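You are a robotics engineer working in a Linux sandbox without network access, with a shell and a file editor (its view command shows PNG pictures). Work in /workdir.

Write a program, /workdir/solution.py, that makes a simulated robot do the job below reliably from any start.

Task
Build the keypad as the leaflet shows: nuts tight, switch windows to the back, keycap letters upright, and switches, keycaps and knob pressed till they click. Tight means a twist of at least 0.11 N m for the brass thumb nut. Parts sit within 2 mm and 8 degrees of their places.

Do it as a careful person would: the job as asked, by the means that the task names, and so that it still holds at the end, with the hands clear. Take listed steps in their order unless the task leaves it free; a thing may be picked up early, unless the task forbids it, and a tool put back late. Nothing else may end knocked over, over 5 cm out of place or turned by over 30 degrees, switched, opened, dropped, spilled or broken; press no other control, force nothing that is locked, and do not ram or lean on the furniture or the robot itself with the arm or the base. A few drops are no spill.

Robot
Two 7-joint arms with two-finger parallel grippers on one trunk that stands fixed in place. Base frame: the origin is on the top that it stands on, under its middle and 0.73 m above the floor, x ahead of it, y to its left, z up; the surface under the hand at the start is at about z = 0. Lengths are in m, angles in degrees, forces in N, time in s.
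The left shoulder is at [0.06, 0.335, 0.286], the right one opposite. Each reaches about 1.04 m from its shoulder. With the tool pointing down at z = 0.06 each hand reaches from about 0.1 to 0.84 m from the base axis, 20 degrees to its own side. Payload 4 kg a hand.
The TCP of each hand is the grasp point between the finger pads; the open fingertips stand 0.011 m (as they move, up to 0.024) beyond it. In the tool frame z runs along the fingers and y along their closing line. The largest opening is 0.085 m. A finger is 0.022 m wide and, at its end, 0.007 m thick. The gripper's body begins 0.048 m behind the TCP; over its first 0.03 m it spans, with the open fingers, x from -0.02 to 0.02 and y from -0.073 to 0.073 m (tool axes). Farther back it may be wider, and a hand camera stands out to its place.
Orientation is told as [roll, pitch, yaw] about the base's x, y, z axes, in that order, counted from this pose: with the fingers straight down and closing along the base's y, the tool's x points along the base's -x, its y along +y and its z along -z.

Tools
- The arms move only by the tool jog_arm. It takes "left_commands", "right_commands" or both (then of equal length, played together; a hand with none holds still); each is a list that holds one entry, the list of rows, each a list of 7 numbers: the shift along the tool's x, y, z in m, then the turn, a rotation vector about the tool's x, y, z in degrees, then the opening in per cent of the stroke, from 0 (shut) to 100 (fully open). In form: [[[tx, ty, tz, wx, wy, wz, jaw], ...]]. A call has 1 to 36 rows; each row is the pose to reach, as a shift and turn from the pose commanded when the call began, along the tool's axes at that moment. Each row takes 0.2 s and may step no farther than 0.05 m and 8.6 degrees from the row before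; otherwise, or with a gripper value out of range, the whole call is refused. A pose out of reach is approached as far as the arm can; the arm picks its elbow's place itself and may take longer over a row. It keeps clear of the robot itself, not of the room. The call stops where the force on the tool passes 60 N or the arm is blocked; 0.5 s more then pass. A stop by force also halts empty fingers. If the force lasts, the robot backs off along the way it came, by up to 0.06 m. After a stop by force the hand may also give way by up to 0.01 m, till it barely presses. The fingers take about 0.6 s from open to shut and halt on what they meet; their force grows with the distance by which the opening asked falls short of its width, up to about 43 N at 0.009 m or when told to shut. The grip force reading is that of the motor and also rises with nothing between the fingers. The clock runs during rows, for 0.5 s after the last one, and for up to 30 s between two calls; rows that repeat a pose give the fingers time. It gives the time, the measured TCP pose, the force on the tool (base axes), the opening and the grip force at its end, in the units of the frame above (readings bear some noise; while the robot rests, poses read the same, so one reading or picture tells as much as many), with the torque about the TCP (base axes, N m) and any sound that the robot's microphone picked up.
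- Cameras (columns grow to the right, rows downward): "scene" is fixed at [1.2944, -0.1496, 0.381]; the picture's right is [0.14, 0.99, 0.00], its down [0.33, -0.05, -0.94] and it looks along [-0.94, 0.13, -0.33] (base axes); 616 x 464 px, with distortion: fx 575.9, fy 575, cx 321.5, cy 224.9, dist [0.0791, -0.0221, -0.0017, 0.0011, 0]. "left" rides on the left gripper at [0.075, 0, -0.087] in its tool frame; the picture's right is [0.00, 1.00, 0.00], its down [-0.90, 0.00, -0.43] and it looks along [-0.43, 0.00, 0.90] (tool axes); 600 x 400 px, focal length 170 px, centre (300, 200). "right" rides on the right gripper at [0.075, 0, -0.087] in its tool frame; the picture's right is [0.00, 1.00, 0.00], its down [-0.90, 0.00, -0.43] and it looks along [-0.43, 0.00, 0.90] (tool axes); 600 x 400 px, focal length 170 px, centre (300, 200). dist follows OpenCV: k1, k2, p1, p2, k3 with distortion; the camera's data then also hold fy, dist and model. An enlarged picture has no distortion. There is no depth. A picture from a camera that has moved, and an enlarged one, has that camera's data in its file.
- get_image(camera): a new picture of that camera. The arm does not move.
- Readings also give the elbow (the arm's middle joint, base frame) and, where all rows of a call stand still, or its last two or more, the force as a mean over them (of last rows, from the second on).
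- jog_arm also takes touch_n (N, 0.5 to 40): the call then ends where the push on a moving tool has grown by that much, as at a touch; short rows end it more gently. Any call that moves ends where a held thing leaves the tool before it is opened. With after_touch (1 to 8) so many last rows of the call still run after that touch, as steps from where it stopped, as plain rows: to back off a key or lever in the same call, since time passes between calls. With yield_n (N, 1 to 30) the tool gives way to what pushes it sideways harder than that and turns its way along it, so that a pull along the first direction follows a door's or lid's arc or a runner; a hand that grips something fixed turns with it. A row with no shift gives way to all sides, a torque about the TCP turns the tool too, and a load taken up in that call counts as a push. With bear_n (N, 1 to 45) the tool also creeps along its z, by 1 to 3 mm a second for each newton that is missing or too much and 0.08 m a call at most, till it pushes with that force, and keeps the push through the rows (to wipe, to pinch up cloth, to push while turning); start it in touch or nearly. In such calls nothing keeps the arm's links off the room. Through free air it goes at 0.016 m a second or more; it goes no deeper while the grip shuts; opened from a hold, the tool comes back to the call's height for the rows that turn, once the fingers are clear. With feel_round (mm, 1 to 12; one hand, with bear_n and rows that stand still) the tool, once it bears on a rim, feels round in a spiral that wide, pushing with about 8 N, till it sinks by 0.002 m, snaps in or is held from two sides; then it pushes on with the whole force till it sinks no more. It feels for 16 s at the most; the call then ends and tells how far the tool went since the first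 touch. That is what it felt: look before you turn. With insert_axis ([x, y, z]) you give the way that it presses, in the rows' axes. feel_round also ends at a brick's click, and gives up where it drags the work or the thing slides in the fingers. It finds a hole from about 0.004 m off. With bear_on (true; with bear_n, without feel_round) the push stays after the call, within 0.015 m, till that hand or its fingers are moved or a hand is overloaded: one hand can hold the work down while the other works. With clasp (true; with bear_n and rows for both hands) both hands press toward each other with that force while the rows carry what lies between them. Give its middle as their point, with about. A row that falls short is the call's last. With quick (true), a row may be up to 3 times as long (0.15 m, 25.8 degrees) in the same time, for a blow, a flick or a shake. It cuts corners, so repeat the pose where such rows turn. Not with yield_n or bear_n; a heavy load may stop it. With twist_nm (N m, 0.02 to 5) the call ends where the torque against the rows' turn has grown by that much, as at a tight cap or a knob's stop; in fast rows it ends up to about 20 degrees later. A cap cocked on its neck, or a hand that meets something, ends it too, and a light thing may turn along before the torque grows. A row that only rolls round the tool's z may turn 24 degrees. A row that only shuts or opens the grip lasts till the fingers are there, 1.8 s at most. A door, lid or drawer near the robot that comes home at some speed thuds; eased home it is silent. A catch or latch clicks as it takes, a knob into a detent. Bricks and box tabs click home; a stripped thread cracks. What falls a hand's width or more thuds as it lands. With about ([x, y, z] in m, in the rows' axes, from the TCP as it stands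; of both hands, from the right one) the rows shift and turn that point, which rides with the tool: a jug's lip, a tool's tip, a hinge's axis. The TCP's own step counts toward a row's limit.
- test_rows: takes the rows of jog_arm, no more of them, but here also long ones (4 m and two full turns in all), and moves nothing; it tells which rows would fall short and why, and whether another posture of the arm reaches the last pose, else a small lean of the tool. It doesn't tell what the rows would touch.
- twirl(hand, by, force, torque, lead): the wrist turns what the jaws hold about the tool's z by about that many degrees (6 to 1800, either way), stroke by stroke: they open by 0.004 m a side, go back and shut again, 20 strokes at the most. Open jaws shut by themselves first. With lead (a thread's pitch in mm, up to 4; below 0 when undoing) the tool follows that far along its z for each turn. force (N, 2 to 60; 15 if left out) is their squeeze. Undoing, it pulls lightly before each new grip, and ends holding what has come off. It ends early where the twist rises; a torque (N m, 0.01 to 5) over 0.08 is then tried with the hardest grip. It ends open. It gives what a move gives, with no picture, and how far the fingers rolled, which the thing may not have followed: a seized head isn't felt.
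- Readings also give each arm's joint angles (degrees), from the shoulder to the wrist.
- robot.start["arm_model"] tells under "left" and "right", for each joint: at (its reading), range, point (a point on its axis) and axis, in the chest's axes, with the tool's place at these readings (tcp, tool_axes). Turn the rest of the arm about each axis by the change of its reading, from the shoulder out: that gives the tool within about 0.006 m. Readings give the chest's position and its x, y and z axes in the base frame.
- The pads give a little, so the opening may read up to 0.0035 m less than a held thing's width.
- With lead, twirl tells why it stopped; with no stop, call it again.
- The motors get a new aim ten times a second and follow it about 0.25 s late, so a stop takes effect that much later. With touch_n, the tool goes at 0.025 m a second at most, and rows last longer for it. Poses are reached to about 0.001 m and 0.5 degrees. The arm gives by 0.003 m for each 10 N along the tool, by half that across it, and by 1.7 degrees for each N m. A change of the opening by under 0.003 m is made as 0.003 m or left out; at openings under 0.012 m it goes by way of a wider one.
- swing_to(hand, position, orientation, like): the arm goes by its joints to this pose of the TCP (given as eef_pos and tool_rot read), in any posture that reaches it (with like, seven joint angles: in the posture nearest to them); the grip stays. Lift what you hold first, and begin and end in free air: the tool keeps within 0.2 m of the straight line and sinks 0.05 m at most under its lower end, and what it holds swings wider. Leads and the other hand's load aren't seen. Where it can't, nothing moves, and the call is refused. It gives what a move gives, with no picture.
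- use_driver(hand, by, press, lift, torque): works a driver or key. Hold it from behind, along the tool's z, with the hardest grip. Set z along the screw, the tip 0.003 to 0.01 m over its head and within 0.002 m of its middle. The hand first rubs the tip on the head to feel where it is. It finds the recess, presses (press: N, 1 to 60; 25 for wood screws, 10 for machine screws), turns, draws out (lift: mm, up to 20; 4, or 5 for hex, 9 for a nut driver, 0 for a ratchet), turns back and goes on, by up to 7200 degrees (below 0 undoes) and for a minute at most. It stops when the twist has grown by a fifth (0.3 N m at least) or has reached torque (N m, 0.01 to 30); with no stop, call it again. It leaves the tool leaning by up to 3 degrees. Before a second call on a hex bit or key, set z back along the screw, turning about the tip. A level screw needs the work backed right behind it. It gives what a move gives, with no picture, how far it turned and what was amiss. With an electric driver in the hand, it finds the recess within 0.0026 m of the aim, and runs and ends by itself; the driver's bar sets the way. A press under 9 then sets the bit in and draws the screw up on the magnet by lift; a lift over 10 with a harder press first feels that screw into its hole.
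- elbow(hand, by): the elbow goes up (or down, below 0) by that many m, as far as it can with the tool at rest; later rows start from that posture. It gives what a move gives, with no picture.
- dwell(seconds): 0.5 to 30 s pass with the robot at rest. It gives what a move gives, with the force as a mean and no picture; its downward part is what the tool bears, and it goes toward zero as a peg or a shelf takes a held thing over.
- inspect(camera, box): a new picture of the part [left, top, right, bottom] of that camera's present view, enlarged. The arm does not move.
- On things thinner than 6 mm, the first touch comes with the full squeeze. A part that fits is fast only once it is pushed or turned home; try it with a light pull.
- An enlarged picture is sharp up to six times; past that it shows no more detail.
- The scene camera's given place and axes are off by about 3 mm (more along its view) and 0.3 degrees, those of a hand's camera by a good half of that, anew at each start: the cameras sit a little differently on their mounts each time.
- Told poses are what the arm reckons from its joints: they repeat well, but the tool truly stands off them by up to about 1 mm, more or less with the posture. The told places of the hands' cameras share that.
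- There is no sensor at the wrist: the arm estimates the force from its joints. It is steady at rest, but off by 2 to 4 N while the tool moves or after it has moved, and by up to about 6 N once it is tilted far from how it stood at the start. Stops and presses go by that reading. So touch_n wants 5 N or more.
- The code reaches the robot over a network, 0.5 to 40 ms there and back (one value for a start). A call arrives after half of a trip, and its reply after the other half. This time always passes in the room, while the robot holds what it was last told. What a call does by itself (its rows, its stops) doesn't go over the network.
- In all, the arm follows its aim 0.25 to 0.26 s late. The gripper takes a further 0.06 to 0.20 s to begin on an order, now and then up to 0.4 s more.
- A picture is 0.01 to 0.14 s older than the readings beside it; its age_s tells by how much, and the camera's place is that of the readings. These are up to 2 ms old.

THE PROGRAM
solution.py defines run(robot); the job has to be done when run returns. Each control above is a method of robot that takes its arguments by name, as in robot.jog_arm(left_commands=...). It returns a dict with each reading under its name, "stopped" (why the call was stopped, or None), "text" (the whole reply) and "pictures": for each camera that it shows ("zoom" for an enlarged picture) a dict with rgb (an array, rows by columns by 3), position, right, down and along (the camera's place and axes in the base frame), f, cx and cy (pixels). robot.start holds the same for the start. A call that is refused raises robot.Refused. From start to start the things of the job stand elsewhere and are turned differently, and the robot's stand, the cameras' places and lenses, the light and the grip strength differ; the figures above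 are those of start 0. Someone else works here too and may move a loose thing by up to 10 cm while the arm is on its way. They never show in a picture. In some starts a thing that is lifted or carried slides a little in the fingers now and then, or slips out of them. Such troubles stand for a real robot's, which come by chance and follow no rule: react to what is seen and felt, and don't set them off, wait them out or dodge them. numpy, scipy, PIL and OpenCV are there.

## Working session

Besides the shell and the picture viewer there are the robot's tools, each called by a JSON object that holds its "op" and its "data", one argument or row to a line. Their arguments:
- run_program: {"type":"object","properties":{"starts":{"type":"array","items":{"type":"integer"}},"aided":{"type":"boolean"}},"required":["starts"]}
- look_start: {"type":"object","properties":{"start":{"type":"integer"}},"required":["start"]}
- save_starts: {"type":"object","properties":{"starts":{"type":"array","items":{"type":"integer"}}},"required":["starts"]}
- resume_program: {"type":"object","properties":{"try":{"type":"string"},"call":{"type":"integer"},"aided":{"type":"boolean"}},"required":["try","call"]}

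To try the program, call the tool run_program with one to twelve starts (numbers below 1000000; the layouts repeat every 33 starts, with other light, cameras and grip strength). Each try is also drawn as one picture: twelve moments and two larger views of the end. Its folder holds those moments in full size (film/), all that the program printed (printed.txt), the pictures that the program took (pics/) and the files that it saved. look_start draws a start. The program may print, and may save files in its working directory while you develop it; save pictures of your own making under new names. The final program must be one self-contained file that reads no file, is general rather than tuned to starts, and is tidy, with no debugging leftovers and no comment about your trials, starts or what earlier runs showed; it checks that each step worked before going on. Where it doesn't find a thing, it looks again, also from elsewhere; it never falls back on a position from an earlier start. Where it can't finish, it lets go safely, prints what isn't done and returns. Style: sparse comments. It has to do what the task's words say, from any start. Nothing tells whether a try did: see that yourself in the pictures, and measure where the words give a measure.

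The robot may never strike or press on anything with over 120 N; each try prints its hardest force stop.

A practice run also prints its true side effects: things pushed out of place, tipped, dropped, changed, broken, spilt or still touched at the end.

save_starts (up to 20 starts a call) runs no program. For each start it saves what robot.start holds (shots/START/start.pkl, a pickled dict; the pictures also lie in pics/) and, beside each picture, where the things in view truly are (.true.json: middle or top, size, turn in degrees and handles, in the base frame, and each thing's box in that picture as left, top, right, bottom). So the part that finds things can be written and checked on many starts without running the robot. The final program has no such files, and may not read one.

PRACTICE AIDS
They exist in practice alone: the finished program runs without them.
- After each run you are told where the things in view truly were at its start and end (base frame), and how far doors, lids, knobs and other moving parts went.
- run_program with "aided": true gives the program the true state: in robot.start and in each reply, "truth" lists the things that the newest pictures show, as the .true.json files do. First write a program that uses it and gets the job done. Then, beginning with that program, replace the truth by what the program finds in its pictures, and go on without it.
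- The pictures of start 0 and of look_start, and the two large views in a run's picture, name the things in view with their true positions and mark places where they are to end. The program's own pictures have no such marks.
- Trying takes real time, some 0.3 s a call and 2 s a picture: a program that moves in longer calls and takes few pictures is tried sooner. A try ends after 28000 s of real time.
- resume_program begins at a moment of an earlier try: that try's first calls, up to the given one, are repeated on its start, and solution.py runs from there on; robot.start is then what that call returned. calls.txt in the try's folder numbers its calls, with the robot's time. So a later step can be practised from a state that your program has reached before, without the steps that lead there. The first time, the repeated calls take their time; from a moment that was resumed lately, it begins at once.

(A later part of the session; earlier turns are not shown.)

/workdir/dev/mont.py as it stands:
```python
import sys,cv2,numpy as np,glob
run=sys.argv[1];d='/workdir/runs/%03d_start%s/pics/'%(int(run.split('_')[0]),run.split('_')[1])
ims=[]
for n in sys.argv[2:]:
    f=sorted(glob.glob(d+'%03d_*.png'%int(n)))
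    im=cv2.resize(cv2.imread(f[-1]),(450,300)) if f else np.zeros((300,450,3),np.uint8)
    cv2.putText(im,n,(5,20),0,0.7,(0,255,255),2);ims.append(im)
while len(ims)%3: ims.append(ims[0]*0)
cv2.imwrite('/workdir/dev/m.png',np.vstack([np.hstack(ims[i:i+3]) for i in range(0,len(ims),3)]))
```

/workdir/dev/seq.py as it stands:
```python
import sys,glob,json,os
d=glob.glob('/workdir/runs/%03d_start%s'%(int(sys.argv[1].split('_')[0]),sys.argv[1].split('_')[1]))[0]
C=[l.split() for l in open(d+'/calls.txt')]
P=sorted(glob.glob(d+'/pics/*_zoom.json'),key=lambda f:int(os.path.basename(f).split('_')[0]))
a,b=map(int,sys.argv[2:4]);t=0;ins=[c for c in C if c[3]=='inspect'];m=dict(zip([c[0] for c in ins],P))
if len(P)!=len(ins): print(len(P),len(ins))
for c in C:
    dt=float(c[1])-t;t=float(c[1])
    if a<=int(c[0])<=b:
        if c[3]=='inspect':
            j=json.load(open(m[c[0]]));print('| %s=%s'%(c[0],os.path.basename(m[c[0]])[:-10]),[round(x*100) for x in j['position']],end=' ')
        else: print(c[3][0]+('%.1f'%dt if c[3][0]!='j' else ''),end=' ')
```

{"op": "run_program", "data": {
  "starts": [305,272,95,297,298,299,300,303,304,308]
}}

```text
start 305: the program ran to its end; ended at 726 s after 518 calls; force stops 0; side effects: none; picture: runs/064_start305/film.png
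truly, at the start (base frame, m): keypad base middle [0.682, 0.178, 0.016], turned -36.0 degrees; keypad circuit board middle [0.694, 0.025, 0.01], turned 173.0 degrees; switch plate middle [0.9, -0.002, 0.019], turned -167.0 degrees; brass thumb nut middle [0.753, -0.038, 0.006], turned 166.0 degrees; brass thumb nut middle [0.532, -0.037, 0.006], turned 21.0 degrees; yellow key switch middle [0.175, -0.038, 0.009], turned -155.0 degrees; red key switch middle [0.516, 0.081, 0.009], turned -40.0 degrees; green key switch middle [0.355, -0.099, 0.009], turned -108.0 degrees; blue key switch middle [0.525, 0.117, 0.009], turned -72.0 degrees; purple key switch middle [0.495, 0.17, 0.009], turned 1.0 degrees; yellow keycap middle [0.563, 0.017, 0.005], turned 21.0 degrees; red keycap middle [0.286, -0.119, 0.005], turned 16.0 degrees; green keycap middle [0.66, -0.087, 0.005], turned -173.0 degrees; blue keycap middle [0.196, 0.066, 0.005], turned 154.0 degrees; purple keycap middle [0.435, 0.087, 0.005], turned 62.0 degrees; volume knob middle [0.611, -0.096, 0.008], turned -22.0 degrees
truly, at the end (base frame, m): keypad base middle [0.347, 0.155, 0.016], turned 11.0 degrees; keypad circuit board middle [0.347, 0.155, 0.024], turned 11.0 degrees; switch plate middle [0.347, 0.155, 0.018], turned 11.0 degrees; brass thumb nut middle [0.269, 0.148, 0.027], turned -136.0 degrees; brass thumb nut middle [0.422, 0.178, 0.027], turned 44.0 degrees; yellow key switch middle [0.175, -0.038, 0.009], turned -155.0 degrees; red key switch middle [0.516, 0.081, 0.009], turned -40.0 degrees; green key switch middle [0.355, -0.099, 0.009], turned -108.0 degrees; blue key switch middle [0.525, 0.117, 0.009], turned -72.0 degrees; purple key switch middle [0.495, 0.17, 0.009],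 turned 1.0 degrees; yellow keycap middle [0.563, 0.017, 0.005], turned 21.0 degrees; red keycap middle [0.286, -0.119, 0.005], turned 16.0 degrees; green keycap middle [0.66, -0.087, 0.005], turned -173.0 degrees; blue keycap middle [0.196, 0.066, 0.005], turned 154.0 degrees; purple keycap middle [0.435, 0.087, 0.005], turned 62.0 degrees; volume knob middle [0.611, -0.096, 0.008], turned -22.0 degrees
NOT DONE ['green switch', 'yellow switch']

start 272: the program ran to its end; ended at 567 s after 388 calls; force stops 0; side effects: none; picture: runs/064_start272/film.png
truly, at the start (base frame, m): keypad base middle [0.682, 0.178, 0.016], turned -36.0 degrees; keypad circuit board middle [0.694, 0.025, 0.01], turned 173.0 degrees; switch plate middle [0.9, -0.002, 0.019], turned -167.0 degrees; brass thumb nut middle [0.753, -0.038, 0.006], turned 166.0 degrees; brass thumb nut middle [0.532, -0.037, 0.006], turned 21.0 degrees; yellow key switch middle [0.175, -0.038, 0.009], turned -155.0 degrees; red key switch middle [0.516, 0.081, 0.009], turned -40.0 degrees; green key switch middle [0.355, -0.099, 0.009], turned -108.0 degrees; blue key switch middle [0.525, 0.117, 0.009], turned -72.0 degrees; purple key switch middle [0.495, 0.17, 0.009], turned 1.0 degrees; yellow keycap middle [0.563, 0.017, 0.005], turned 21.0 degrees; red keycap middle [0.286, -0.119, 0.005], turned 16.0 degrees; green keycap middle [0.66, -0.087, 0.005], turned -173.0 degrees; blue keycap middle [0.196, 0.066, 0.005], turned 154.0 degrees; purple keycap middle [0.435, 0.087, 0.005], turned 62.0 degrees; volume knob middle [0.611, -0.096, 0.008], turned -22.0 degrees
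truly, at the end (base frame, m): keypad base middle [0.346, 0.151, 0.016], turned 14.0 degrees; keypad circuit board middle [0.346, 0.151, 0.024], turned 14.0 degrees; switch plate middle [0.346, 0.151, 0.018], turned 14.0 degrees; brass thumb nut middle [0.268, 0.14, 0.027], turned -129.0 degrees; brass thumb nut middle [0.419, 0.177, 0.027], turned 39.0 degrees; yellow key switch middle [0.175, -0.038, 0.009], turned -155.0 degrees; red key switch middle [0.516, 0.081, 0.009], turned -40.0 degrees; green key switch middle [0.355, -0.099, 0.009], turned -108.0 degrees; blue key switch middle [0.525, 0.117, 0.009], turned -72.0 degrees; purple key switch middle [0.495, 0.17, 0.009], turned 1.0 degrees; yellow keycap middle [0.563, 0.017, 0.005], turned 21.0 degrees; red keycap middle [0.286, -0.119, 0.005], turned 16.0 degrees; green keycap middle [0.66, -0.087, 0.005], turned -173.0 degrees; blue keycap middle [0.196, 0.066, 0.005], turned 154.0 degrees; purple keycap middle [0.435, 0.087, 0.005], turned 62.0 degrees; volume knob middle [0.611, -0.096, 0.008], turned -22.0 degrees
NOT DONE ['green switch', 'yellow switch']

start 95: the program ran to its end; ended at 577 s after 410 calls; force stops 0; side effects: none; picture: runs/064_start95/film.png
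truly, at the start (base frame, m): keypad base middle [0.596, 0.008, 0.016], turned -97.0 degrees; keypad circuit board middle [0.761, 0.248, 0.02], turned -89.0 degrees; switch plate middle [0.792, 0.031, 0.019], turned 167.0 degrees; brass thumb nut middle [0.792, -0.102, 0.006], turned 87.0 degrees; brass thumb nut middle [0.601, 0.169, 0.006], turned 33.0 degrees; yellow key switch middle [0.216, 0.062, 0.009], turned -164.0 degrees; red key switch middle [0.44, 0.122, 0.009], turned 150.0 degrees; green key switch middle [0.58, 0.181, 0.008], turned -175.0 degrees; blue key switch middle [0.501, 0.061, 0.008], turned 34.0 degrees; purple key switch middle [0.519, -0.059, 0.009], turned -96.0 degrees; yellow keycap middle [0.333, 0.24, 0.005], turned -164.0 degrees; red keycap middle [0.526, 0.064, 0.005], turned -48.0 degrees; green keycap middle [0.344, -0.115, 0.005], turned 142.0 degrees; blue keycap middle [0.239, -0.186, 0.005], turned -80.0 degrees; purple keycap middle [0.381, -0.03, 0.019], turned -41.0 degrees; keypad leaflet middle [0.495, -0.265, 0.133], turned 175.0 degrees
truly, at the end (base frame, m): keypad base middle [0.591, 0.03, 0.016], turned -96.0 degrees; keypad circuit board middle [0.591, 0.03, 0.024], turned -96.0 degrees; switch plate middle [0.591, 0.03, 0.018], turned -96.0 degrees; brass thumb nut middle [0.607, 0.107, 0.027], turned 88.0 degrees; brass thumb nut middle [0.59, -0.048, 0.027], turned 12.0 degrees; yellow key switch middle [0.216, 0.062, 0.009], turned -164.0 degrees; red key switch middle [0.44, 0.122, 0.009], turned 150.0 degrees; green key switch middle [0.58, 0.181, 0.008], turned -175.0 degrees; blue key switch middle [0.501, 0.061, 0.008], turned 34.0 degrees; purple key switch middle [0.519, -0.059, 0.009], turned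 -96.0 degrees; yellow keycap middle [0.333, 0.24, 0.005], turned -164.0 degrees; red keycap middle [0.526, 0.064, 0.005], turned -48.0 degrees; green keycap middle [0.344, -0.115, 0.005], turned 142.0 degrees; blue keycap middle [0.239, -0.186, 0.005], turned -80.0 degrees; purple keycap middle [0.381, -0.03, 0.019], turned -41.0 degrees; volume knob middle [0.751, 0.307, 0.008], turned 61.0 degrees
NOT DONE ['green switch', 'yellow switch']

start 297: the program ran to its end; ended at 477 s after 320 calls; force stops 0; side effects: none; picture: runs/064_start297/film.png
truly, at the start (base frame, m): keypad base middle [0.442, -0.014, 0.016], turned -15.0 degrees; keypad circuit board middle [0.089, -0.128, 0.018], turned 26.0 degrees; switch plate middle [0.204, 0.035, 0.019], turned 11.0 degrees; brass thumb nut middle [0.184, -0.185, 0.006], turned -55.0 degrees; brass thumb nut middle [0.353, -0.112, 0.006], turned -85.0 degrees; yellow key switch middle [0.489, 0.158, 0.009], turned 149.0 degrees; red key switch middle [0.661, -0.059, 0.009], turned 17.0 degrees; green key switch middle [0.541, 0.06, 0.009], turned -88.0 degrees; blue key switch middle [0.801, -0.065, 0.008], turned -170.0 degrees; purple key switch middle [0.403, 0.07, 0.009], turned 30.0 degrees; yellow keycap middle [0.69, 0.19, 0.005], turned -149.0 degrees; red keycap middle [0.78, -0.132, 0.005], turned -103.0 degrees; green keycap middle [0.605, 0.105, 0.005], turned 150.0 degrees; blue keycap middle [0.595, -0.187, 0.005], turned -89.0 degrees; purple keycap middle [0.513, -0.174, 0.005], turned -171.0 degrees; volume knob middle [0.414, -0.116, 0.008], turned -126.0 degrees
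truly, at the end (base frame, m): keypad base middle [0.437, -0.019, 0.016], turned -18.0 degrees; keypad circuit board middle [0.437, -0.019, 0.024], turned -18.0 degrees; switch plate middle [0.437, -0.019, 0.018], turned -18.0 degrees; brass thumb nut middle [0.365, 0.013, 0.027], turned -55.0 degrees; brass thumb nut middle [0.513, -0.035, 0.027], turned -76.0 degrees; yellow key switch middle [0.489, 0.158, 0.009], turned 149.0 degrees; red key switch middle [0.661, -0.059, 0.009], turned 17.0 degrees; green key switch middle [0.541, 0.06, 0.009], turned -88.0 degrees; blue key switch middle [0.801, -0.065, 0.008], turned -170.0 degrees; purple key switch middle [0.403, 0.07, 0.009], turned 30.0 degrees; yellow keycap middle [0.69, 0.19, 0.005], turned -149.0 degrees; red keycap middle [0.78, -0.132, 0.005], turned -103.0 degrees; green keycap middle [0.605, 0.105, 0.005], turned 150.0 degrees; blue keycap middle [0.595, -0.187, 0.005], turned -89.0 degrees; purple keycap middle [0.513, -0.174, 0.005], turned -171.0 degrees; volume knob middle [0.414, -0.116, 0.008], turned -126.0 degrees
NOT DONE ['green switch', 'yellow switch']

start 298: the program ran to its end; ended at 628 s after 442 calls; force stops 0; side effects: none; picture: runs/064_start298/film.png
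truly, at the start (base frame, m): keypad base middle [0.563, 0.108, 0.016], turned -167.0 degrees; keypad circuit board middle [0.697, 0.148, 0.01], turned 91.0 degrees; switch plate middle [0.785, -0.068, 0.019], turned 177.0 degrees; brass thumb nut middle [0.467, -0.006, 0.006], turned 124.0 degrees; brass thumb nut middle [0.523, 0.011, 0.006], turned -163.0 degrees; yellow key switch middle [0.428, -0.13, 0.009], turned -167.0 degrees; red key switch middle [0.441, 0.14, 0.009], turned 131.0 degrees; green key switch middle [0.543, -0.035, 0.009], turned 38.0 degrees; blue key switch middle [0.211, 0.082, 0.009], turned 108.0 degrees; purple key switch middle [0.613, 0.03, 0.009], turned -116.0 degrees; yellow keycap middle [0.497, -0.09, 0.005], turned -25.0 degrees; red keycap middle [0.285, -0.243, 0.005], turned -61.0 degrees; green keycap middle [0.556, -0.073, 0.005], turned 115.0 degrees; blue keycap middle [0.445, -0.027, 0.005], turned 114.0 degrees; purple keycap middle [0.389, 0.155, 0.005], turned -94.0 degrees; volume knob middle [0.589, -0.013, 0.008], turned 20.0 degrees
truly, at the end (base frame, m): keypad base middle [0.579, 0.117, 0.016], turned -173.0 degrees; keypad circuit board middle [0.579, 0.117, 0.024], turned -173.0 degrees; switch plate middle [0.579, 0.117, 0.018], turned -173.0 degrees; brass thumb nut middle [0.502, 0.1, 0.027], turned 101.0 degrees; brass thumb nut middle [0.657, 0.118, 0.027], turned -161.0 degrees; yellow key switch middle [0.428, -0.13, 0.009], turned -167.0 degrees; red key switch middle [0.441, 0.14, 0.009], turned 131.0 degrees; green key switch middle [0.543, -0.035, 0.009], turned 38.0 degrees; blue key switch middle [0.211, 0.082, 0.009], turned 108.0 degrees; purple key switch middle [0.613, 0.03, 0.009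], turned -116.0 degrees; yellow keycap middle [0.497, -0.09, 0.005], turned -25.0 degrees; red keycap middle [0.285, -0.243, 0.005], turned -61.0 degrees; green keycap middle [0.556, -0.073, 0.005], turned 115.0 degrees; blue keycap middle [0.445, -0.027, 0.005], turned 114.0 degrees; purple keycap middle [0.389, 0.155, 0.005], turned -94.0 degrees; volume knob middle [0.589, -0.013, 0.008], turned 20.0 degrees
NOT DONE ['green switch', 'yellow switch']

start 299: the program ran to its end; ended at 610 s after 436 calls; force stops 0; side effects: none; picture: runs/064_start299/film.png
truly, at the start (base frame, m): keypad base middle [0.617, -0.121, 0.016], turned 164.0 degrees; keypad circuit board middle [0.639, -0.017, 0.01], turned -176.0 degrees; switch plate middle [0.828, -0.14, 0.019], turned 178.0 degrees; brass thumb nut middle [0.841, 0.073, 0.006], turned -5.0 degrees; brass thumb nut middle [0.623, 0.087, 0.006], turned 3.0 degrees; yellow key switch middle [0.376, -0.156, 0.009], turned -8.0 degrees; red key switch middle [0.239, 0.116, 0.009], turned 20.0 degrees; green key switch middle [0.523, 0.126, 0.009], turned -41.0 degrees; blue key switch middle [0.5, 0.013, 0.009], turned 118.0 degrees; purple key switch middle [0.483, -0.111, 0.009], turned 65.0 degrees; yellow keycap middle [0.617, 0.158, 0.005], turned -2.0 degrees; red keycap middle [0.397, -0.114, 0.005], turned 58.0 degrees; green keycap middle [0.465, 0.078, 0.005], turned 141.0 degrees; blue keycap middle [0.281, -0.089, 0.005], turned -118.0 degrees; purple keycap middle [0.295, 0.158, 0.005], turned 91.0 degrees; volume knob middle [0.566, 0.125, 0.008], turned 64.0 degrees
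truly, at the end (base frame, m): keypad base middle [0.436, 0.18, 0.016], turned -145.0 degrees; keypad circuit board middle [0.437, 0.18, 0.024], turned -145.0 degrees; switch plate middle [0.436, 0.181, 0.018], turned -145.0 degrees; brass thumb nut middle [0.504, 0.219, 0.027], turned -63.0 degrees; brass thumb nut middle [0.377, 0.129, 0.027], turned -69.0 degrees; yellow key switch middle [0.376, -0.156, 0.009], turned -8.0 degrees; red key switch middle [0.239, 0.116, 0.009], turned 20.0 degrees; green key switch middle [0.523, 0.126, 0.009], turned -41.0 degrees; blue key switch middle [0.5, 0.013, 0.009], turned 118.0 degrees; purple key switch middle [0.483, -0.111, 0.009], turned 65.0 degrees; yellow keycap middle [0.617, 0.158, 0.005], turned -2.0 degrees; red keycap middle [0.397, -0.114, 0.005], turned 58.0 degrees; green keycap middle [0.465, 0.078, 0.005], turned 141.0 degrees; blue keycap middle [0.281, -0.089, 0.005], turned -118.0 degrees; purple keycap middle [0.295, 0.158, 0.005], turned 91.0 degrees; volume knob middle [0.566, 0.125, 0.008], turned 64.0 degrees
NOT DONE ['green switch', 'yellow switch']

start 300: the program ran to its end; ended at 1514 s after 1003 calls; force stops 0; side effects: none; picture: runs/064_start300/film.png
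truly, at the start (base frame, m): keypad base middle [0.098, 0.133, 0.016], turned -105.0 degrees; keypad circuit board middle [0.252, 0.178, 0.022], turned -69.0 degrees; switch plate middle [0.361, 0.245, 0.019], turned -73.0 degrees; brass thumb nut middle [0.311, 0.411, 0.006], turned -110.0 degrees; brass thumb nut middle [0.343, 0.113, 0.006], turned -43.0 degrees; yellow key switch middle [0.418, -0.384, 0.009], turned 125.0 degrees; red key switch middle [0.397, -0.275, 0.009], turned -41.0 degrees; green key switch middle [0.371, -0.042, 0.009], turned 2.0 degrees; blue key switch middle [0.246, -0.401, 0.009], turned 92.0 degrees; purple key switch middle [0.461, 0.063, 0.009], turned -169.0 degrees; yellow keycap middle [0.161, -0.077, 0.005], turned -175.0 degrees; red keycap middle [0.365, -0.08, 0.005], turned 161.0 degrees; green keycap middle [0.182, -0.188, 0.005], turned -50.0 degrees; blue keycap middle [0.383, 0.088, 0.005], turned -53.0 degrees; purple keycap middle [0.316, -0.057, 0.005], turned -71.0 degrees; keypad leaflet middle [0.606, 0.042, 0.133], turned -94.0 degrees
truly, at the end (base frame, m): keypad base middle [0.227, 0.033, 0.016], turned 168.0 degrees; keypad circuit board middle [0.227, 0.032, 0.024], turned 168.0 degrees; switch plate middle [0.227, 0.033, 0.018], turned 168.0 degrees; brass thumb nut middle [0.149, 0.041, 0.039], turned 173.0 degrees; brass thumb nut middle [0.149, 0.041, 0.027], turned -72.0 degrees; yellow key switch middle [0.418, -0.384, 0.009], turned 125.0 degrees; red key switch middle [0.397, -0.275, 0.009], turned -41.0 degrees; green key switch middle [0.371, -0.042, 0.009], turned 2.0 degrees; blue key switch middle [0.246, -0.401, 0.009], turned 92.0 degrees; purple key switch middle [0.461, 0.063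, 0.009], turned -169.0 degrees; yellow keycap middle [0.161, -0.077, 0.005], turned -175.0 degrees; red keycap middle [0.365, -0.08, 0.005], turned 161.0 degrees; green keycap middle [0.182, -0.188, 0.005], turned -50.0 degrees; blue keycap middle [0.383, 0.088, 0.005], turned -53.0 degrees; purple keycap middle [0.316, -0.057, 0.005], turned -71.0 degrees; volume knob middle [0.108, 0.268, 0.008], turned 82.0 degrees
NOT DONE ['left nut', 'green switch']

start 303: the program ran to its end; ended at 611 s after 414 calls; force stops 0; side effects: none; picture: runs/064_start303/film.png
truly, at the start (base frame, m): keypad base middle [0.24, 0.149, 0.016], turned 165.0 degrees; keypad circuit board middle [0.284, 0.342, 0.01], turned -82.0 degrees; switch plate middle [0.428, 0.339, 0.019], turned -81.0 degrees; brass thumb nut middle [0.089, 0.187, 0.006], turned 84.0 degrees; brass thumb nut middle [0.428, 0.148, 0.006], turned -151.0 degrees; yellow key switch middle [0.452, 0.036, 0.009], turned -29.0 degrees; red key switch middle [0.184, -0.312, 0.009], turned 8.0 degrees; green key switch middle [0.316, 0.028, 0.009], turned 62.0 degrees; blue key switch middle [0.442, -0.219, 0.009], turned -8.0 degrees; purple key switch middle [0.425, 0.09, 0.009], turned 95.0 degrees; yellow keycap middle [0.106, 0.04, 0.005], turned -169.0 degrees; red keycap middle [0.453, -0.068, 0.005], turned 86.0 degrees; green keycap middle [0.151, 0.034, 0.005], turned 40.0 degrees; blue keycap middle [0.137, -0.105, 0.005], turned -20.0 degrees; purple keycap middle [0.226, -0.09, 0.005], turned 145.0 degrees; volume knob middle [0.103, 0.233, 0.008], turned 82.0 degrees
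truly, at the end (base frame, m): keypad base middle [0.281, 0.135, 0.016], turned -163.0 degrees; keypad circuit board middle [0.282, 0.135, 0.024], turned -163.0 degrees; switch plate middle [0.282, 0.136, 0.018], turned -163.0 degrees; brass thumb nut middle [0.209, 0.106, 0.027], turned 26.0 degrees; brass thumb nut middle [0.358, 0.15, 0.027], turned -174.0 degrees; yellow key switch middle [0.452, 0.036, 0.009], turned -29.0 degrees; red key switch middle [0.184, -0.312, 0.009], turned 8.0 degrees; green key switch middle [0.316, 0.028, 0.009], turned 62.0 degrees; blue key switch middle [0.442, -0.219, 0.009], turned -8.0 degrees; purple key switch middle [0.425, 0.09, 0.009], turned 95.0 degrees; yellow keycap middle [0.106, 0.04, 0.005], turned -169.0 degrees; red keycap middle [0.453, -0.068, 0.005], turned 86.0 degrees; green keycap middle [0.151, 0.034, 0.005], turned 40.0 degrees; blue keycap middle [0.137, -0.105, 0.005], turned -20.0 degrees; purple keycap middle [0.226, -0.09, 0.005], turned 145.0 degrees; volume knob middle [0.103, 0.233, 0.008], turned 82.0 degrees
NOT DONE ['green switch', 'yellow switch']

start 304: the program ran to its end; ended at 627 s after 439 calls; force stops 0; side effects: none; picture: runs/064_start304/film.png
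truly, at the start (base frame, m): keypad base middle [0.492, -0.061, 0.016], turned 4.0 degrees; keypad circuit board middle [0.234, -0.148, 0.01], turned -21.0 degrees; switch plate middle [0.211, 0.033, 0.019], turned 26.0 degrees; brass thumb nut middle [0.333, -0.052, 0.006], turned 109.0 degrees; brass thumb nut middle [0.465, 0.002, 0.006], turned -146.0 degrees; yellow key switch middle [0.817, 0.132, 0.009], turned 92.0 degrees; red key switch middle [0.653, 0.14, 0.009], turned 153.0 degrees; blue key switch middle [0.403, 0.132, 0.009], turned -83.0 degrees; purple key switch middle [0.524, 0.049, 0.009], turned 115.0 degrees; yellow keycap middle [0.459, 0.088, 0.005], turned 97.0 degrees; red keycap middle [0.658, -0.174, 0.005], turned -162.0 degrees; green keycap middle [0.569, 0.033, 0.005], turned 79.0 degrees; blue keycap middle [0.639, 0.072, 0.019], turned -49.0 degrees; purple keycap middle [0.687, 0.058, 0.019], turned 49.0 degrees; volume knob middle [0.488, -0.238, 0.008], turned 158.0 degrees; keypad leaflet middle [0.438, 0.295, 0.133], turned -5.0 degrees
truly, at the end (base frame, m): keypad base middle [0.496, -0.059, 0.016], turned 0.0 degrees; keypad circuit board middle [0.496, -0.059, 0.024], turned 0.0 degrees; switch plate middle [0.496, -0.059, 0.018], turned 0.0 degrees; brass thumb nut middle [0.574, -0.052, 0.027], turned 139.0 degrees; brass thumb nut middle [0.418, -0.051, 0.027], turned -10.0 degrees; yellow key switch middle [0.817, 0.132, 0.009], turned 92.0 degrees; red key switch middle [0.653, 0.14, 0.009], turned 153.0 degrees; green key switch middle [0.876, -0.071, 0.009], turned -168.0 degrees; blue key switch middle [0.403, 0.132, 0.009], turned -83.0 degrees; purple key switch middle [0.524, 0.049, 0.009], turned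 115.0 degrees; yellow keycap middle [0.459, 0.088, 0.005], turned 97.0 degrees; red keycap middle [0.658, -0.174, 0.005], turned -162.0 degrees; green keycap middle [0.569, 0.033, 0.005], turned 79.0 degrees; blue keycap middle [0.639, 0.072, 0.019], turned -49.0 degrees; purple keycap middle [0.687, 0.058, 0.019], turned 49.0 degrees; volume knob middle [0.488, -0.238, 0.008], turned 158.0 degrees
NOT DONE ['green switch', 'yellow switch']

start 308: the program ran to its end; ended at 515 s after 341 calls; force stops 0; side effects: none; picture: runs/064_start308/film.png
truly, at the start (base frame, m): keypad base middle [0.479, -0.104, 0.016], turned -82.0 degrees; keypad circuit board middle [0.223, -0.159, 0.01], turned -54.0 degrees; switch plate middle [0.27, 0.107, 0.019], turned -9.0 degrees; brass thumb nut middle [0.456, 0.098, 0.006], turned 70.0 degrees; yellow key switch middle [0.701, 0.069, 0.009], turned 141.0 degrees; red key switch middle [0.822, -0.067, 0.009], turned 103.0 degrees; green key switch middle [0.823, 0.068, 0.009], turned 20.0 degrees; blue key switch middle [0.469, 0.143, 0.009], turned 177.0 degrees; purple key switch middle [0.699, -0.132, 0.009], turned 84.0 degrees; yellow keycap middle [0.566, -0.03, 0.005], turned 41.0 degrees; red keycap middle [0.604, -0.107, 0.005], turned 38.0 degrees; green keycap middle [0.485, 0.03, 0.005], turned -51.0 degrees; blue keycap middle [0.769, 0.137, 0.005], turned -69.0 degrees; purple keycap middle [0.648, -0.153, 0.005], turned -14.0 degrees; volume knob middle [0.396, -0.03, 0.008], turned 74.0 degrees; keypad leaflet middle [0.523, 0.276, 0.133], turned 1.0 degrees
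truly, at the end (base frame, m): keypad base middle [0.48, -0.091, 0.016], turned -92.0 degrees; keypad circuit board middle [0.48, -0.091, 0.024], turned -92.0 degrees; switch plate middle [0.481, -0.091, 0.018], turned -92.0 degrees; brass thumb nut middle [0.492, -0.013, 0.027], turned -140.0 degrees; brass thumb nut middle [0.485, -0.169, 0.027], turned 39.0 degrees; yellow key switch middle [0.701, 0.069, 0.009], turned 141.0 degrees; red key switch middle [0.822, -0.067, 0.009], turned 103.0 degrees; green key switch middle [0.823, 0.068, 0.009], turned 20.0 degrees; blue key switch middle [0.469, 0.143, 0.009], turned 177.0 degrees; purple key switch middle [0.699, -0.132, 0.009], turned 84.0 degrees; yellow keycap middle [0.566, -0.03, 0.005], turned 41.0 degrees; red keycap middle [0.604, -0.107, 0.005], turned 38.0 degrees; green keycap middle [0.485, 0.03, 0.005], turned -51.0 degrees; blue keycap middle [0.769, 0.137, 0.005], turned -69.0 degrees; purple keycap middle [0.648, -0.153, 0.005], turned -14.0 degrees; volume knob middle [0.396, -0.03, 0.008], turned 74.0 degrees
NOT DONE ['green switch', 'yellow switch']
```

```bash
cd /workdir; for s in 305 272 95 297 298 299 303 304 308; do echo "== $s"; grep -E "INJECT|TROUBLE|height .* nut|jog err.*None" runs/064_start$s/log.txt | awk '/INJECT|nut/{f=1} f' | cut -c1-110 | head -24; done | sed 's/  */ /g' | cut -c1-90 | head -150
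```

```text
== 305
#292 t312/323 height right nut 5.84 ag0.93 d[-0.1 -0. 0.9] r[-0. 0.1 -0.2] 
#300 t336/339 height right nut 5.59 ag0.91 d[ 0. 0.1 -3.2] r[-0.1 -0. -0.6] 
#347 t445/650 height right nut -0.25 ag0.94 d[-0.2 0. -2.4] r[-0.1 -0.1 -0.2] 
#440 jog err [ 0.3 -0.2 -2.5] F [-0.01 1.02 -2.45] None []
#446 t569/755 height left nut 3.94 ag0.96 d[0.4 0.1 1.7] r[-0.1 -0. -0.3] 
#455 t594/773 height left nut 5.57 ag0.95 d[-0. -0.1 -3.2] r[ 0.2 -0.1 0.1] 
#514 t718/1174 height left nut -0.06 ag0.90 d[ 0.3 0.2 -0.1] r[ 0.1 0.1 -0.1] 
== 272
INJECT ride 1.3996937555737614
#220 jog err [-0.1 0.4 -1.7] F [-1.83 -1.01 -4.86] None []
#226 t234/268 height right nut 4.68 ag0.90 d[-0.1 -0.2 2.3] r[0. 0.1 0.1] 
#234 t257/284 height right nut 5.16 ag0.92 d[ 0.1 -0.3 2.9] r[-0. 0. 0.2] 
#287 t375/667 height right nut 0.19 ag0.94 d[-0.2 -0.1 0.2] r[-0. -0. 0.6] 
#310 jog err [-0. 0.1 -2.8] F [ 0.53 -1.52 -4.88] None []
INJECT lost on stud
#312 TROUBLE left nut : the left nut is not where it should be
#331 t448/759 height left nut 4.91 ag0.95 d[-0.2 0.1 2.6] r[ 0.1 -0.1 0.1] 
#384 t559/998 height left nut 0.80 ag0.95 d[ 0.1 -0. -3.6] r[0.2 0.2 0.2] 
== 95
INJECT ride 1.2224117199194817
#171 jog err [ 0.2 -0.4 -1.7] F [-0.37 0.19 -3.91] None []
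#177 t172/216 height right nut 5.88 ag0.96 d[ 0.2 -0. -2.9] r[ 0.1 0.1 -0.2] 
#185 t186/227 height right nut 5.52 ag0.93 d[ 0. -0.1 -3.3] r[ 0.2 0.1 -0.1] 
#238 t308/644 height right nut -0.11 ag0.93 d[ 0.1 -0. -2.2] r[-0.1 0.3 -0. ] 
#269 TROUBLE left nut : the left nut is not where it should be
#295 jog err [-0.2 -0.1 -1.4] F [ 0.18 2.16 -3.6 ] None []
INJECT lost on stud
#297 TROUBLE left nut : the left nut is not where it should be
#317 t409/766 height left nut 4.97 ag0.91 d[-0.1 0.1 2.8] r[-0.1 0.1 0.2] 
#402 t557/1152 height left nut 3.88 ag0.83 d[-0.2 -0.1 1.6] r[0.1 0. 0.2] 
== 297
INJECT ride 1.669768919456192
#164 jog err [-0.4 -0.5 -2. ] F [-2.12 -0.12 -3.06] None []
#170 t164/213 height right nut 4.76 ag0.88 d[-0. -0.2 0.4] r[ 0.1 0.1 -0.1] 
#179 t181/227 height right nut 4.78 ag0.96 d[ 0.1 -0.2 2.6] r[-0.1 0.2 -0.1] 
#226 t291/588 height right nut 0.15 ag0.89 d[-0.2 0.1 -1.9] r[-0.1 0.1 -0.3] 
#248 jog err [ 0.3 -0. -2.7] F [ 2.62 2.81 -7.61] None []
INJECT lost on stud
#250 TROUBLE left nut : the left nut is not where it should be
#270 t348/635 height left nut 5.04 ag0.88 d[ 0.1 -0. 2.8] r[ 0.1 0.1 -0.6] 
#317 t471/908 height left nut 0.03 ag0.90 d[ 0.2 0.1 -2.1] r[ 0.1 0.1 -0.2] 
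== 298
INJECT ride 1.3315134549750485
#177 jog err [-0.5 -0.9 -2.7] F [-0.7 -1.92 -6.12] None []
#183 t181/226 height right nut 4.34 ag0.90 d[ 0.3 -0.2 2.1] r[-0.1 0.1 0.3] 
#191 t204/243 height right nut 5.18 ag0.96 d[ 0.2 -0.3 -3.6] r[ 0.2 -0.1 0.1] 
#276 t354/645 height right nut -0.04 ag0.91 d[-0.1 -0.1 -2.2] r[0.1 0. 0.2] 
#286 TROUBLE left nut : the left nut is not where it should be
#366 jog err [ 0.1 0.1 -4.1] F [ 1.12 -0.77 -2.77] None []
#368 jog err [ 0.2 -0.5 -1.9] F [-1.7 -0.62 -4.75] None []
INJECT lost on stud
#370 TROUBLE left nut : the left nut is not where it should be
#386 t483/771 height left nut 4.89 ag0.93 d[-0. -0.2 2.7] r[-0. 0. -0.5] 
#439 t620/1012 height left nut 0.89 ag0.91 d[-0.3 0.1 -3.5] r[-0. 0. -0.6] 
== 299
INJECT ride 1.8853400499991417
#194 jog err [ 0.4 -0.7 -1.7] F [ 0.65 0.23 -6.28] None []
#200 t186/234 height right nut 5.39 ag0.94 d[ 0. -0.3 -3.4] r[ 0.1 -0.1 0.1] 
#208 t204/247 height right nut 5.61 ag0.92 d[-0. 0.1 -3.2] r[-0.2 -0. -0. ] 
#272 t334/693 height right nut 0.02 ag0.93 d[-0.1 0. -2.2] r[ 0.1 -0.2 -0.1] 
#369 jog err [ 0.2 -0.2 -2.5] F [-0.98 1.99 -8.14] None []
INJECT lost on stud
#371 TROUBLE left nut : the left nut is not where it should be
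#386 t480/853 height left nut 4.91 ag0.86 d[-0. -0. 2.6] r[0. 0. 0.3] 
#433 t603/1062 height left nut 0.02 ag0.90 d[-0.3 -0.1 -2.1] r[ 0. -0. -0.4] 
== 303
INJECT ride 1.2935443422516486
#194 jog err [ 0. 0.3 -2.9] F [-0.6 -3.2 -7.61] None []
#200 t225/255 height right nut 4.26 ag0.88 d[0. 0.2 2.1] r[ 0. -0.2 -0.2] 
#209 t242/267 height right nut 4.81 ag0.89 d[-0.1 -0.2 0.4] r[-0. -0.1 0.1] 
#268 t383/677 height right nut -0.02 ag0.90 d[-0.3 0.2 -2.2] r[ 0.1 -0.1 0.1] 
#340 jog err [-0.5 -0.3 -1.8] F [-3.74 -1.22 -6.11] None []
INJECT lost on stud
#342 TROUBLE left nut : the left nut is not where it should be
#357 t485/804 height left nut 5.08 ag0.91 d[-0.1 -0.1 2.8] r[0. 0. 0.1] 
#410 t601/1000 height left nut 0.64 ag0.86 d[-0.1 0.1 -1.7] r[-0. 0.1 0.2] 
== 304
INJECT ride 1.9274302433977555
#171 jog err [ 0.8 0.3 -8. ] F [ -2.81 2.34 -12.49] None []
#177 t168/222 height ?TypeError("unsupported operand type(s) for /: 'Trouble' and 'float'"
#177 TROUBLE right nut : the right nut is not where it should be
#198 jog err [ 0.1 -0.2 -3.2] F [ 1.46 0.34 -6.56] None []
#204 t197/255 height right nut 5.40 ag0.90 d[-0. -0. 1.] r[ 0.1 -0.1 -0.2] 
#213 t217/268 height right nut 5.17 ag0.87 d[0.1 0.2 0.8] r[0.1 0.1 0.1] 
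#266 t349/681 height right nut 1.99 ag0.95 d[-0.7 0.7 -0.3] r[-0. 0. -0.5] 
#373 jog err [-0.2 0.1 -2.7] F [-0.4 -2.52 -3.8 ] None []
INJECT lost on stud
#375 TROUBLE left nut : the left nut is not where it should be
#389 t505/838 height left nut 5.71 ag0.91 d[-0.2 0. -3.1] r[ 0.2 -0.1 0. ] 
#436 t619/1040 height left nut 0.66 ag0.89 d[ 0.2 0.1 -1.4] r[ 0.1 0.2 -0.1] 
== 308
INJECT ride 1.5283469657518967
#170 jog err [ 0.5 -0.3 -2.9] F [ 1.71 0.47 -7.74] None []
#176 t164/217 height right nut 5.69 ag0.90 d[-0.1 0.2 -3.1] r[-0.1 -0.1 0.3] 
#184 t189/235 height right nut 4.62 ag0.90 d[-0.1 -0.2 0.2] r[ 0.2 0.1 -0.1] 
#238 t313/602 height right nut 0.53 ag0.93 d[ 0.1 -0. -1.6] r[-0.1 0.2 -0.1] 
#261 jog err [-0.3 -0.4 -3. ] F [-1.46 1.24 -5.53] None []
INJECT lost on stud
#263 TROUBLE left nut : the left nut is not where it should be
#281 t376/655 height left nut 5.56 ag0.96 d[ 0.1 0. -3.2] r[-0.1 0.1 -0. ] 
#334 t499/864 height left nut 3.83 ag0.83 d[-0.8 -0.2 -0.6] r[ 0.1 -0. 0.1] 
```

```bash
cd /workdir; awk '/right nut/{f=1} f' runs/064_start300/log.txt | sed 's/  */ /g' | cut -c1-130 | head -70
```

```text
#177 t202/238 identify right nut [342.9 113.6 0. ] y-4 t0 
#177 t202/238 plan right nut r c0.7 lean0 pitch0 tip[0. 0. 1.5] 
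#181 t205/240 review right nut [343. 113.4 0. ] y-2 t0 ag0.93 
#186 t212/245 check_hold w16.0 ag1.00 d[-0.5 0.2 0.2] r[ 0.1 -2.1 -0. ] 
#190 t214/248 sight_keypad [259.7 30.3 0. ] y-180 t0 ag0.97 d[-0.2 -0.4 0. ] r[ 0. 0. -0.1] 
#193 t216/250 check_hold w16.0 ag0.96 d[-0.1 -0.5 0.2] r[-0.1 -0.4 -0. ] 
INJECT ride 2.2837409914299878
#194 jog err [ 0.1 0.2 -7.8] F [ 0.24 0.92 -0.89] stopped in row 12 (right hand): the forc []
#200 t223/264 sight_keypad [259.9 30.3 0. ] y-180 t0 ag0.95 d[ 0.1 -0. 0. ] r[ 0. 0. -0.] 
#200 t223/264 height ?TypeError("unsupported operand type(s) for /: 'Trouble' and 'float'") !! the right nut is not where it shoul
#200 TROUBLE right nut : the right nut is not where it should be
#203 t228/267 identify right nut [311.5 411.1 0. ] y-1 t0 
#203 t228/267 plan right nut l c4.1 lean0 pitch0 tip[0. 0. 1.5] 
#208 t239/273 review right nut [311.4 411.3 0. ] y2 t0 ag0.95 
#213 t245/277 check_hold w16.0 ag0.94 d[-0.2 -0. 0.2] r[ 0. -1.5 -0. ] 
#217 t250/282 sight_keypad [257.3 30. 0. ] y-180 t0 ag0.71 d[-2.6 -0.2 -0. ] r[-0. -0. 0.] 
#220 t252/284 check_hold w16.0 ag0.91 d[ 0.2 -0.3 -0.1] r[-0.1 -0.3 -0. ] 
#221 jog err [ 0.8 -0.3 -14.3] F [ 2.01 1.1 -0.24] stopped in row 9 (left hand): the force []
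#223 jog err [ 0.8 0.3 -14.3] F [2.6 1.21 0.06] stopped in row 30 (left hand): the force []
#225 jog err [ -0.1 0.4 -14. ] F [ 1.03 1.4 -1.17] stopped in row 30 (left hand): the force []
#227 jog err [ 0.3 0.1 -13.9] F [ 0.21 0.9 -0.39] stopped in row 30 (left hand): the force []
#233 t280/402 sight_keypad [259.3 29.8 0. ] y-180 t0 ag0.96 d[ 2. -0.2 -0. ] r[0. 0. 0.] 
#233 t280/402 height right nut 11.21 ag0.69 d[0.1 0.3 2.4] r[0.1 0. 0.2] 
#236 t288/407 poke r c0.7 lean15 pitch15 tip[-72. 47. 6.9] 
#241 t293/411 sight_keypad [259.5 29.8 0. ] y-180 t0 ag0.95 d[ 0.2 -0. -0. ] r[-0. -0. -0.] 
#241 t293/411 height right nut 5.32 ag0.64 d[ 0.3 -0.2 0.9] r[ 0.1 -0. 0. ] 
#247 t308/453 sight_keypad [259. 30.3 0. ] y-180 t0 ag0.93 d[-0.6 0.5 -0. ] r[-0. 0. -0.] 
#252 t320/492 sight_keypad [258.6 30.7 0. ] y180 t0 ag0.90 d[-0.3 0.4 0. ] r[ 0. 0. -0.2] 
#257 t332/531 sight_keypad [259.3 30.4 0. ] y180 t0 ag0.90 d[ 0.7 -0.3 -0. ] r[-0. 0. -0.2] 
#262 t343/566 sight_keypad [259.5 30.6 0. ] y180 t0 ag0.89 d[0.2 0.2 0. ] r[ 0. 0. -0.] 
#267 t355/600 sight_keypad [259.4 30.8 0. ] y180 t0 ag0.90 d[-0.1 0.2 0. ] r[ 0. 0. -0.2] 
#272 t366/640 sight_keypad [259.6 30.6 0. ] y180 t0 ag0.90 d[ 0.1 -0.2 -0. ] r[0. 0. 0.1] 
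#277 t378/682 sight_keypad [259.4 30.8 0. ] y179 t0 ag0.92 d[-0.1 0.2 -0. ] r[-0. 0. -0.2] 
#280 twirl ['fingers rolled: 150.0', 'strokes: 4']
#283 t408/931 sight_keypad [259.3 26.9 0. ] y176 t0 ag0.90 d[-0.1 -3.9 -0. ] r[ 0. 0. -3.3] 
#286 twirl ['fingers rolled: 60.0', 'strokes: 2', 'stopped: the twist at the wrist rose to the torque asked for']
#289 t426/1070 sight_keypad [258.8 27.5 0. ] y176 t0 ag0.91 d[-0.6 0.6 -0. ] r[-0. -0. -0.5] 
#294 t428/1102 sight_keypad [258.8 27.4 0. ] y176 t0 ag0.98 d[ 0. -0.1 0. ] r[ 0. -0. -0.] 
#294 t428/1103 height right nut 9.70 ag0.86 d[-0.5 -0.3 0.9] r[0.1 0. 0.1] 
#301 jog err [ 0. 0.4 -13.9] F [ 0.53 1.88 -3.3 ] stopped in row 10 (right hand): the forc []
#301 t441/1174 poke r c0.3 lean0 pitch0 tip[ 0. -0. 12.7] 
#302 t443/1176 push_home right nut False 
#306 t454/1185 poke l c1.4 lean15 pitch15 tip[-72. 47. 6.8] 
#312 t465/1193 sight_keypad [258.6 27.9 0. ] y176 t0 ag1.00 d[-0.2 0.5 0. ] r[-0. 0. 0.] 
#312 t465/1193 height right nut 0.58 ag0.65 d[-0.2 -0.3 0.6] r[-0. -0. -0.2] 
#316 twirl ['fingers rolled: 59.0', 'strokes: 2', 'stopped: the twist at the wrist rose to the torque asked for']
#319 t485/1341 sight_keypad [258.6 25.7 0. ] y174 t0 ag0.62 d[-0. -2.2 0. ] r[ 0. 0. -2.1] 
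#324 t488/1373 sight_keypad [258.1 25.5 0. ] y173 t0 ag0.98 d[-0.5 -0.2 0. ] r[ 0. 0. -0.2] 
#324 t488/1373 height right nut 10.22 ag0.89 d[-0.2 0.1 1.4] r[ 0.1 -0.1 0.2] 
#330 jog err [ -0.4 0.7 -14.1] F [ 0.41 1.76 -2.8 ] stopped in row 10 (left hand): the force []
#330 t501/1444 poke l c0.4 lean0 pitch0 tip[ 0. -0. 12.7] 
#331 t502/1447 push_home right nut False 
#334 t511/1454 poke r c1.7 lean30 pitch30 tip[-72. 41. 8.7] 
#339 t518/1459 sight_keypad [258. 25.2 0. ] y173 t0 ag1.00 d[-0.1 -0.3 -0. ] r[-0. 0. 0.] 
#339 t518/1459 height right nut 10.40 ag0.86 d[ 0. -0.5 1.6] r[ 0. -0.1 0.3] 
#345 t529/1476 sight_keypad [256.8 25.3 0. ] y173 t0 ag0.84 d[-1.2 0.1 -0. ] r[-0. -0. -0.1] 
#350 t538/1491 sight_keypad [255.2 24.9 0. ] y173 t0 ag0.81 d[-1.6 -0.4 -0. ] r[-0. -0. -0.7] 
#355 t547/1512 sight_keypad [253.7 24.8 0. ] y172 t0 ag0.85 d[-1.5 -0.1 -0. ] r[-0. -0. -0.1] 
#360 t556/1535 sight_keypad [252.5 24.7 0. ] y173 t0 ag0.85 d[-1.2 -0.1 -0. ] r[-0. -0. 0.2] 
#365 t564/1563 sight_keypad [251.2 25. 0. ] y172 t0 ag0.78 d[-1.2 0.3 -0. ] r[-0. -0. -0.1] 
#370 t573/1582 sight_keypad [249.9 23.5 0. ] y172 t0 ag0.76 d[-1.3 -1.5 -0. ] r[ 0. 0. -0.2] 
#375 t582/1607 sight_keypad [248.2 22.8 0. ] y173 t0 ag0.74 d[-1.7 -0.6 -0. ] r[-0. -0. 0.6] 
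#380 t591/1628 sight_keypad [246.9 23.5 0. ] y173 t0 ag0.67 d[-1.3 0.6 -0. ] r[-0. -0. -0.2] 
#385 t600/1654 sight_keypad [245.7 23. 0. ] y173 t0 ag0.76 d[-1.3 -0.4 -0. ] r[-0. 0. 0.3] 
#390 t609/1680 sight_keypad [244.3 23.4 0. ] y172 t0 ag0.62 d[-1.4 0.4 -0. ] r[-0. -0. -0.5] 
#395 t618/1706 sight_keypad [243.1 23.3 0. ] y173 t0 ag0.77 d[-1.2 -0.1 -0. ] r[-0. -0. 0.6] 
#398 twirl ['fingers rolled: 90.0', 'strokes: 2']
#401 t637/1762 sight_keypad [242.6 23.7 0. ] y173 t0 ag0.79 d[-0.5 0.3 0. ] r[ 0. 0. -0.4] 
#404 twirl ['fingers rolled: 90.0', 'strokes: 2']
#407 t648/1792 sight_keypad [242.7 25.6 0. ] y173 t0 ag0.81 d[ 0.2 1.9 -0. ] r[-0. -0. 0.1] 
```

```bash
cd /workdir; python3 dev/seq.py 64_300 199 217; echo; python3 dev/seq.py 64_304 176 181; echo; n=$(python3 dev/seq.py 64_300 199 199 | sed 's/.*=\([0-9]*\) .*/\1/' | tail -1); m=$(python3 dev/seq.py 64_300 216 216 | sed 's/.*=\([0-9]*\) .*/\1/'| tail -1); k=$(python3 dev/seq.py 64_304 176 176 | sed 's/.*=\([0-9]*\) .*/\1/'| tail -1); python3 dev/mont.py 64_300 $n $m; cp dev/m.png dev/m1.png; python3 dev/mont.py 64_304 $k; python3 -c "
import cv2,numpy as np
a=cv2.imread('dev/m1.png');b=cv2.imread('dev/m.png');cv2.imwrite('dev/m.png',np.hstack([a[:,:900],b[:,:450]]))"; grep -A12 "^#177 TROUBLE" runs/064_start304/log.txt | cut -c1-140
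```

```text
| 199=223 [23, -3, 20] | 200=224 [23, -3, 20] s3.8 j | 203=227 [36, 32, 17] j s3.0 s4.8 j | 208=233 [35, 35, 16] j j j j | 213=238 [35, 35, 16] s4.4 j | 216=242 [11, 2, 18] | 217=243 [11, 2, 18] 
| 176=198 [64, -2, 19] | 177=199 [64, -2, 19] s2.9 s2.4 j | 181=204 [29, -12, 19] 
#177 TROUBLE right nut : the right nut is not where it should be
#181 t175/226 identify right nut [333.7 -52.    0. ] y-1 t0  
#181 t175/227 plan right nut l c0.8 lean0 pitch0 tip[0.  0.  1.5]  
#185 t178/229 review right nut [333.6 -51.8   0. ] y-3 t0 ag0.95  
#190 t184/233 check_hold w16.0 ag0.97 d[-0.1 -0.2  0.1] r[-0.1 -1.8  0. ]  
#194 t187/237 sight_keypad [493.8 -60.7   0.1] y5 t0 ag0.91 d[ 1.2 -0.   0. ] r[0.  0.  0.1]  
#197 t189/238 check_hold w16.0 ag0.94 d[-0.2  0.1 -0.2] r[ 0.  -0.2  0. ]  
#198   jog err [ 0.1 -0.2 -3.2] F [ 1.46  0.34 -6.56] None []
#204 t197/254 sight_keypad [494.2 -61.    0.1] y5 t0 ag0.90 d[ 0.3 -0.3  0. ] r[ 0.   0.  -0.1]  
#204 t197/255 height right nut 5.40 ag0.90 d[-0. -0.  1.] r[ 0.1 -0.1 -0.2]  
#208 t212/264 poke r c1.0 lean15 pitch15 tip[-72.   47.    6.8]  
#213 t217/268 sight_keypad [493.8 -60.8   0.1] y5 t0 ag1.00 d[-0.4  0.1  0. ] r[ 0. -0.  0.]  
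#213 t217/268 height right nut 5.17 ag0.87 d[0.1 0.2 0.8] r[0.1 0.1 0.1]  
```

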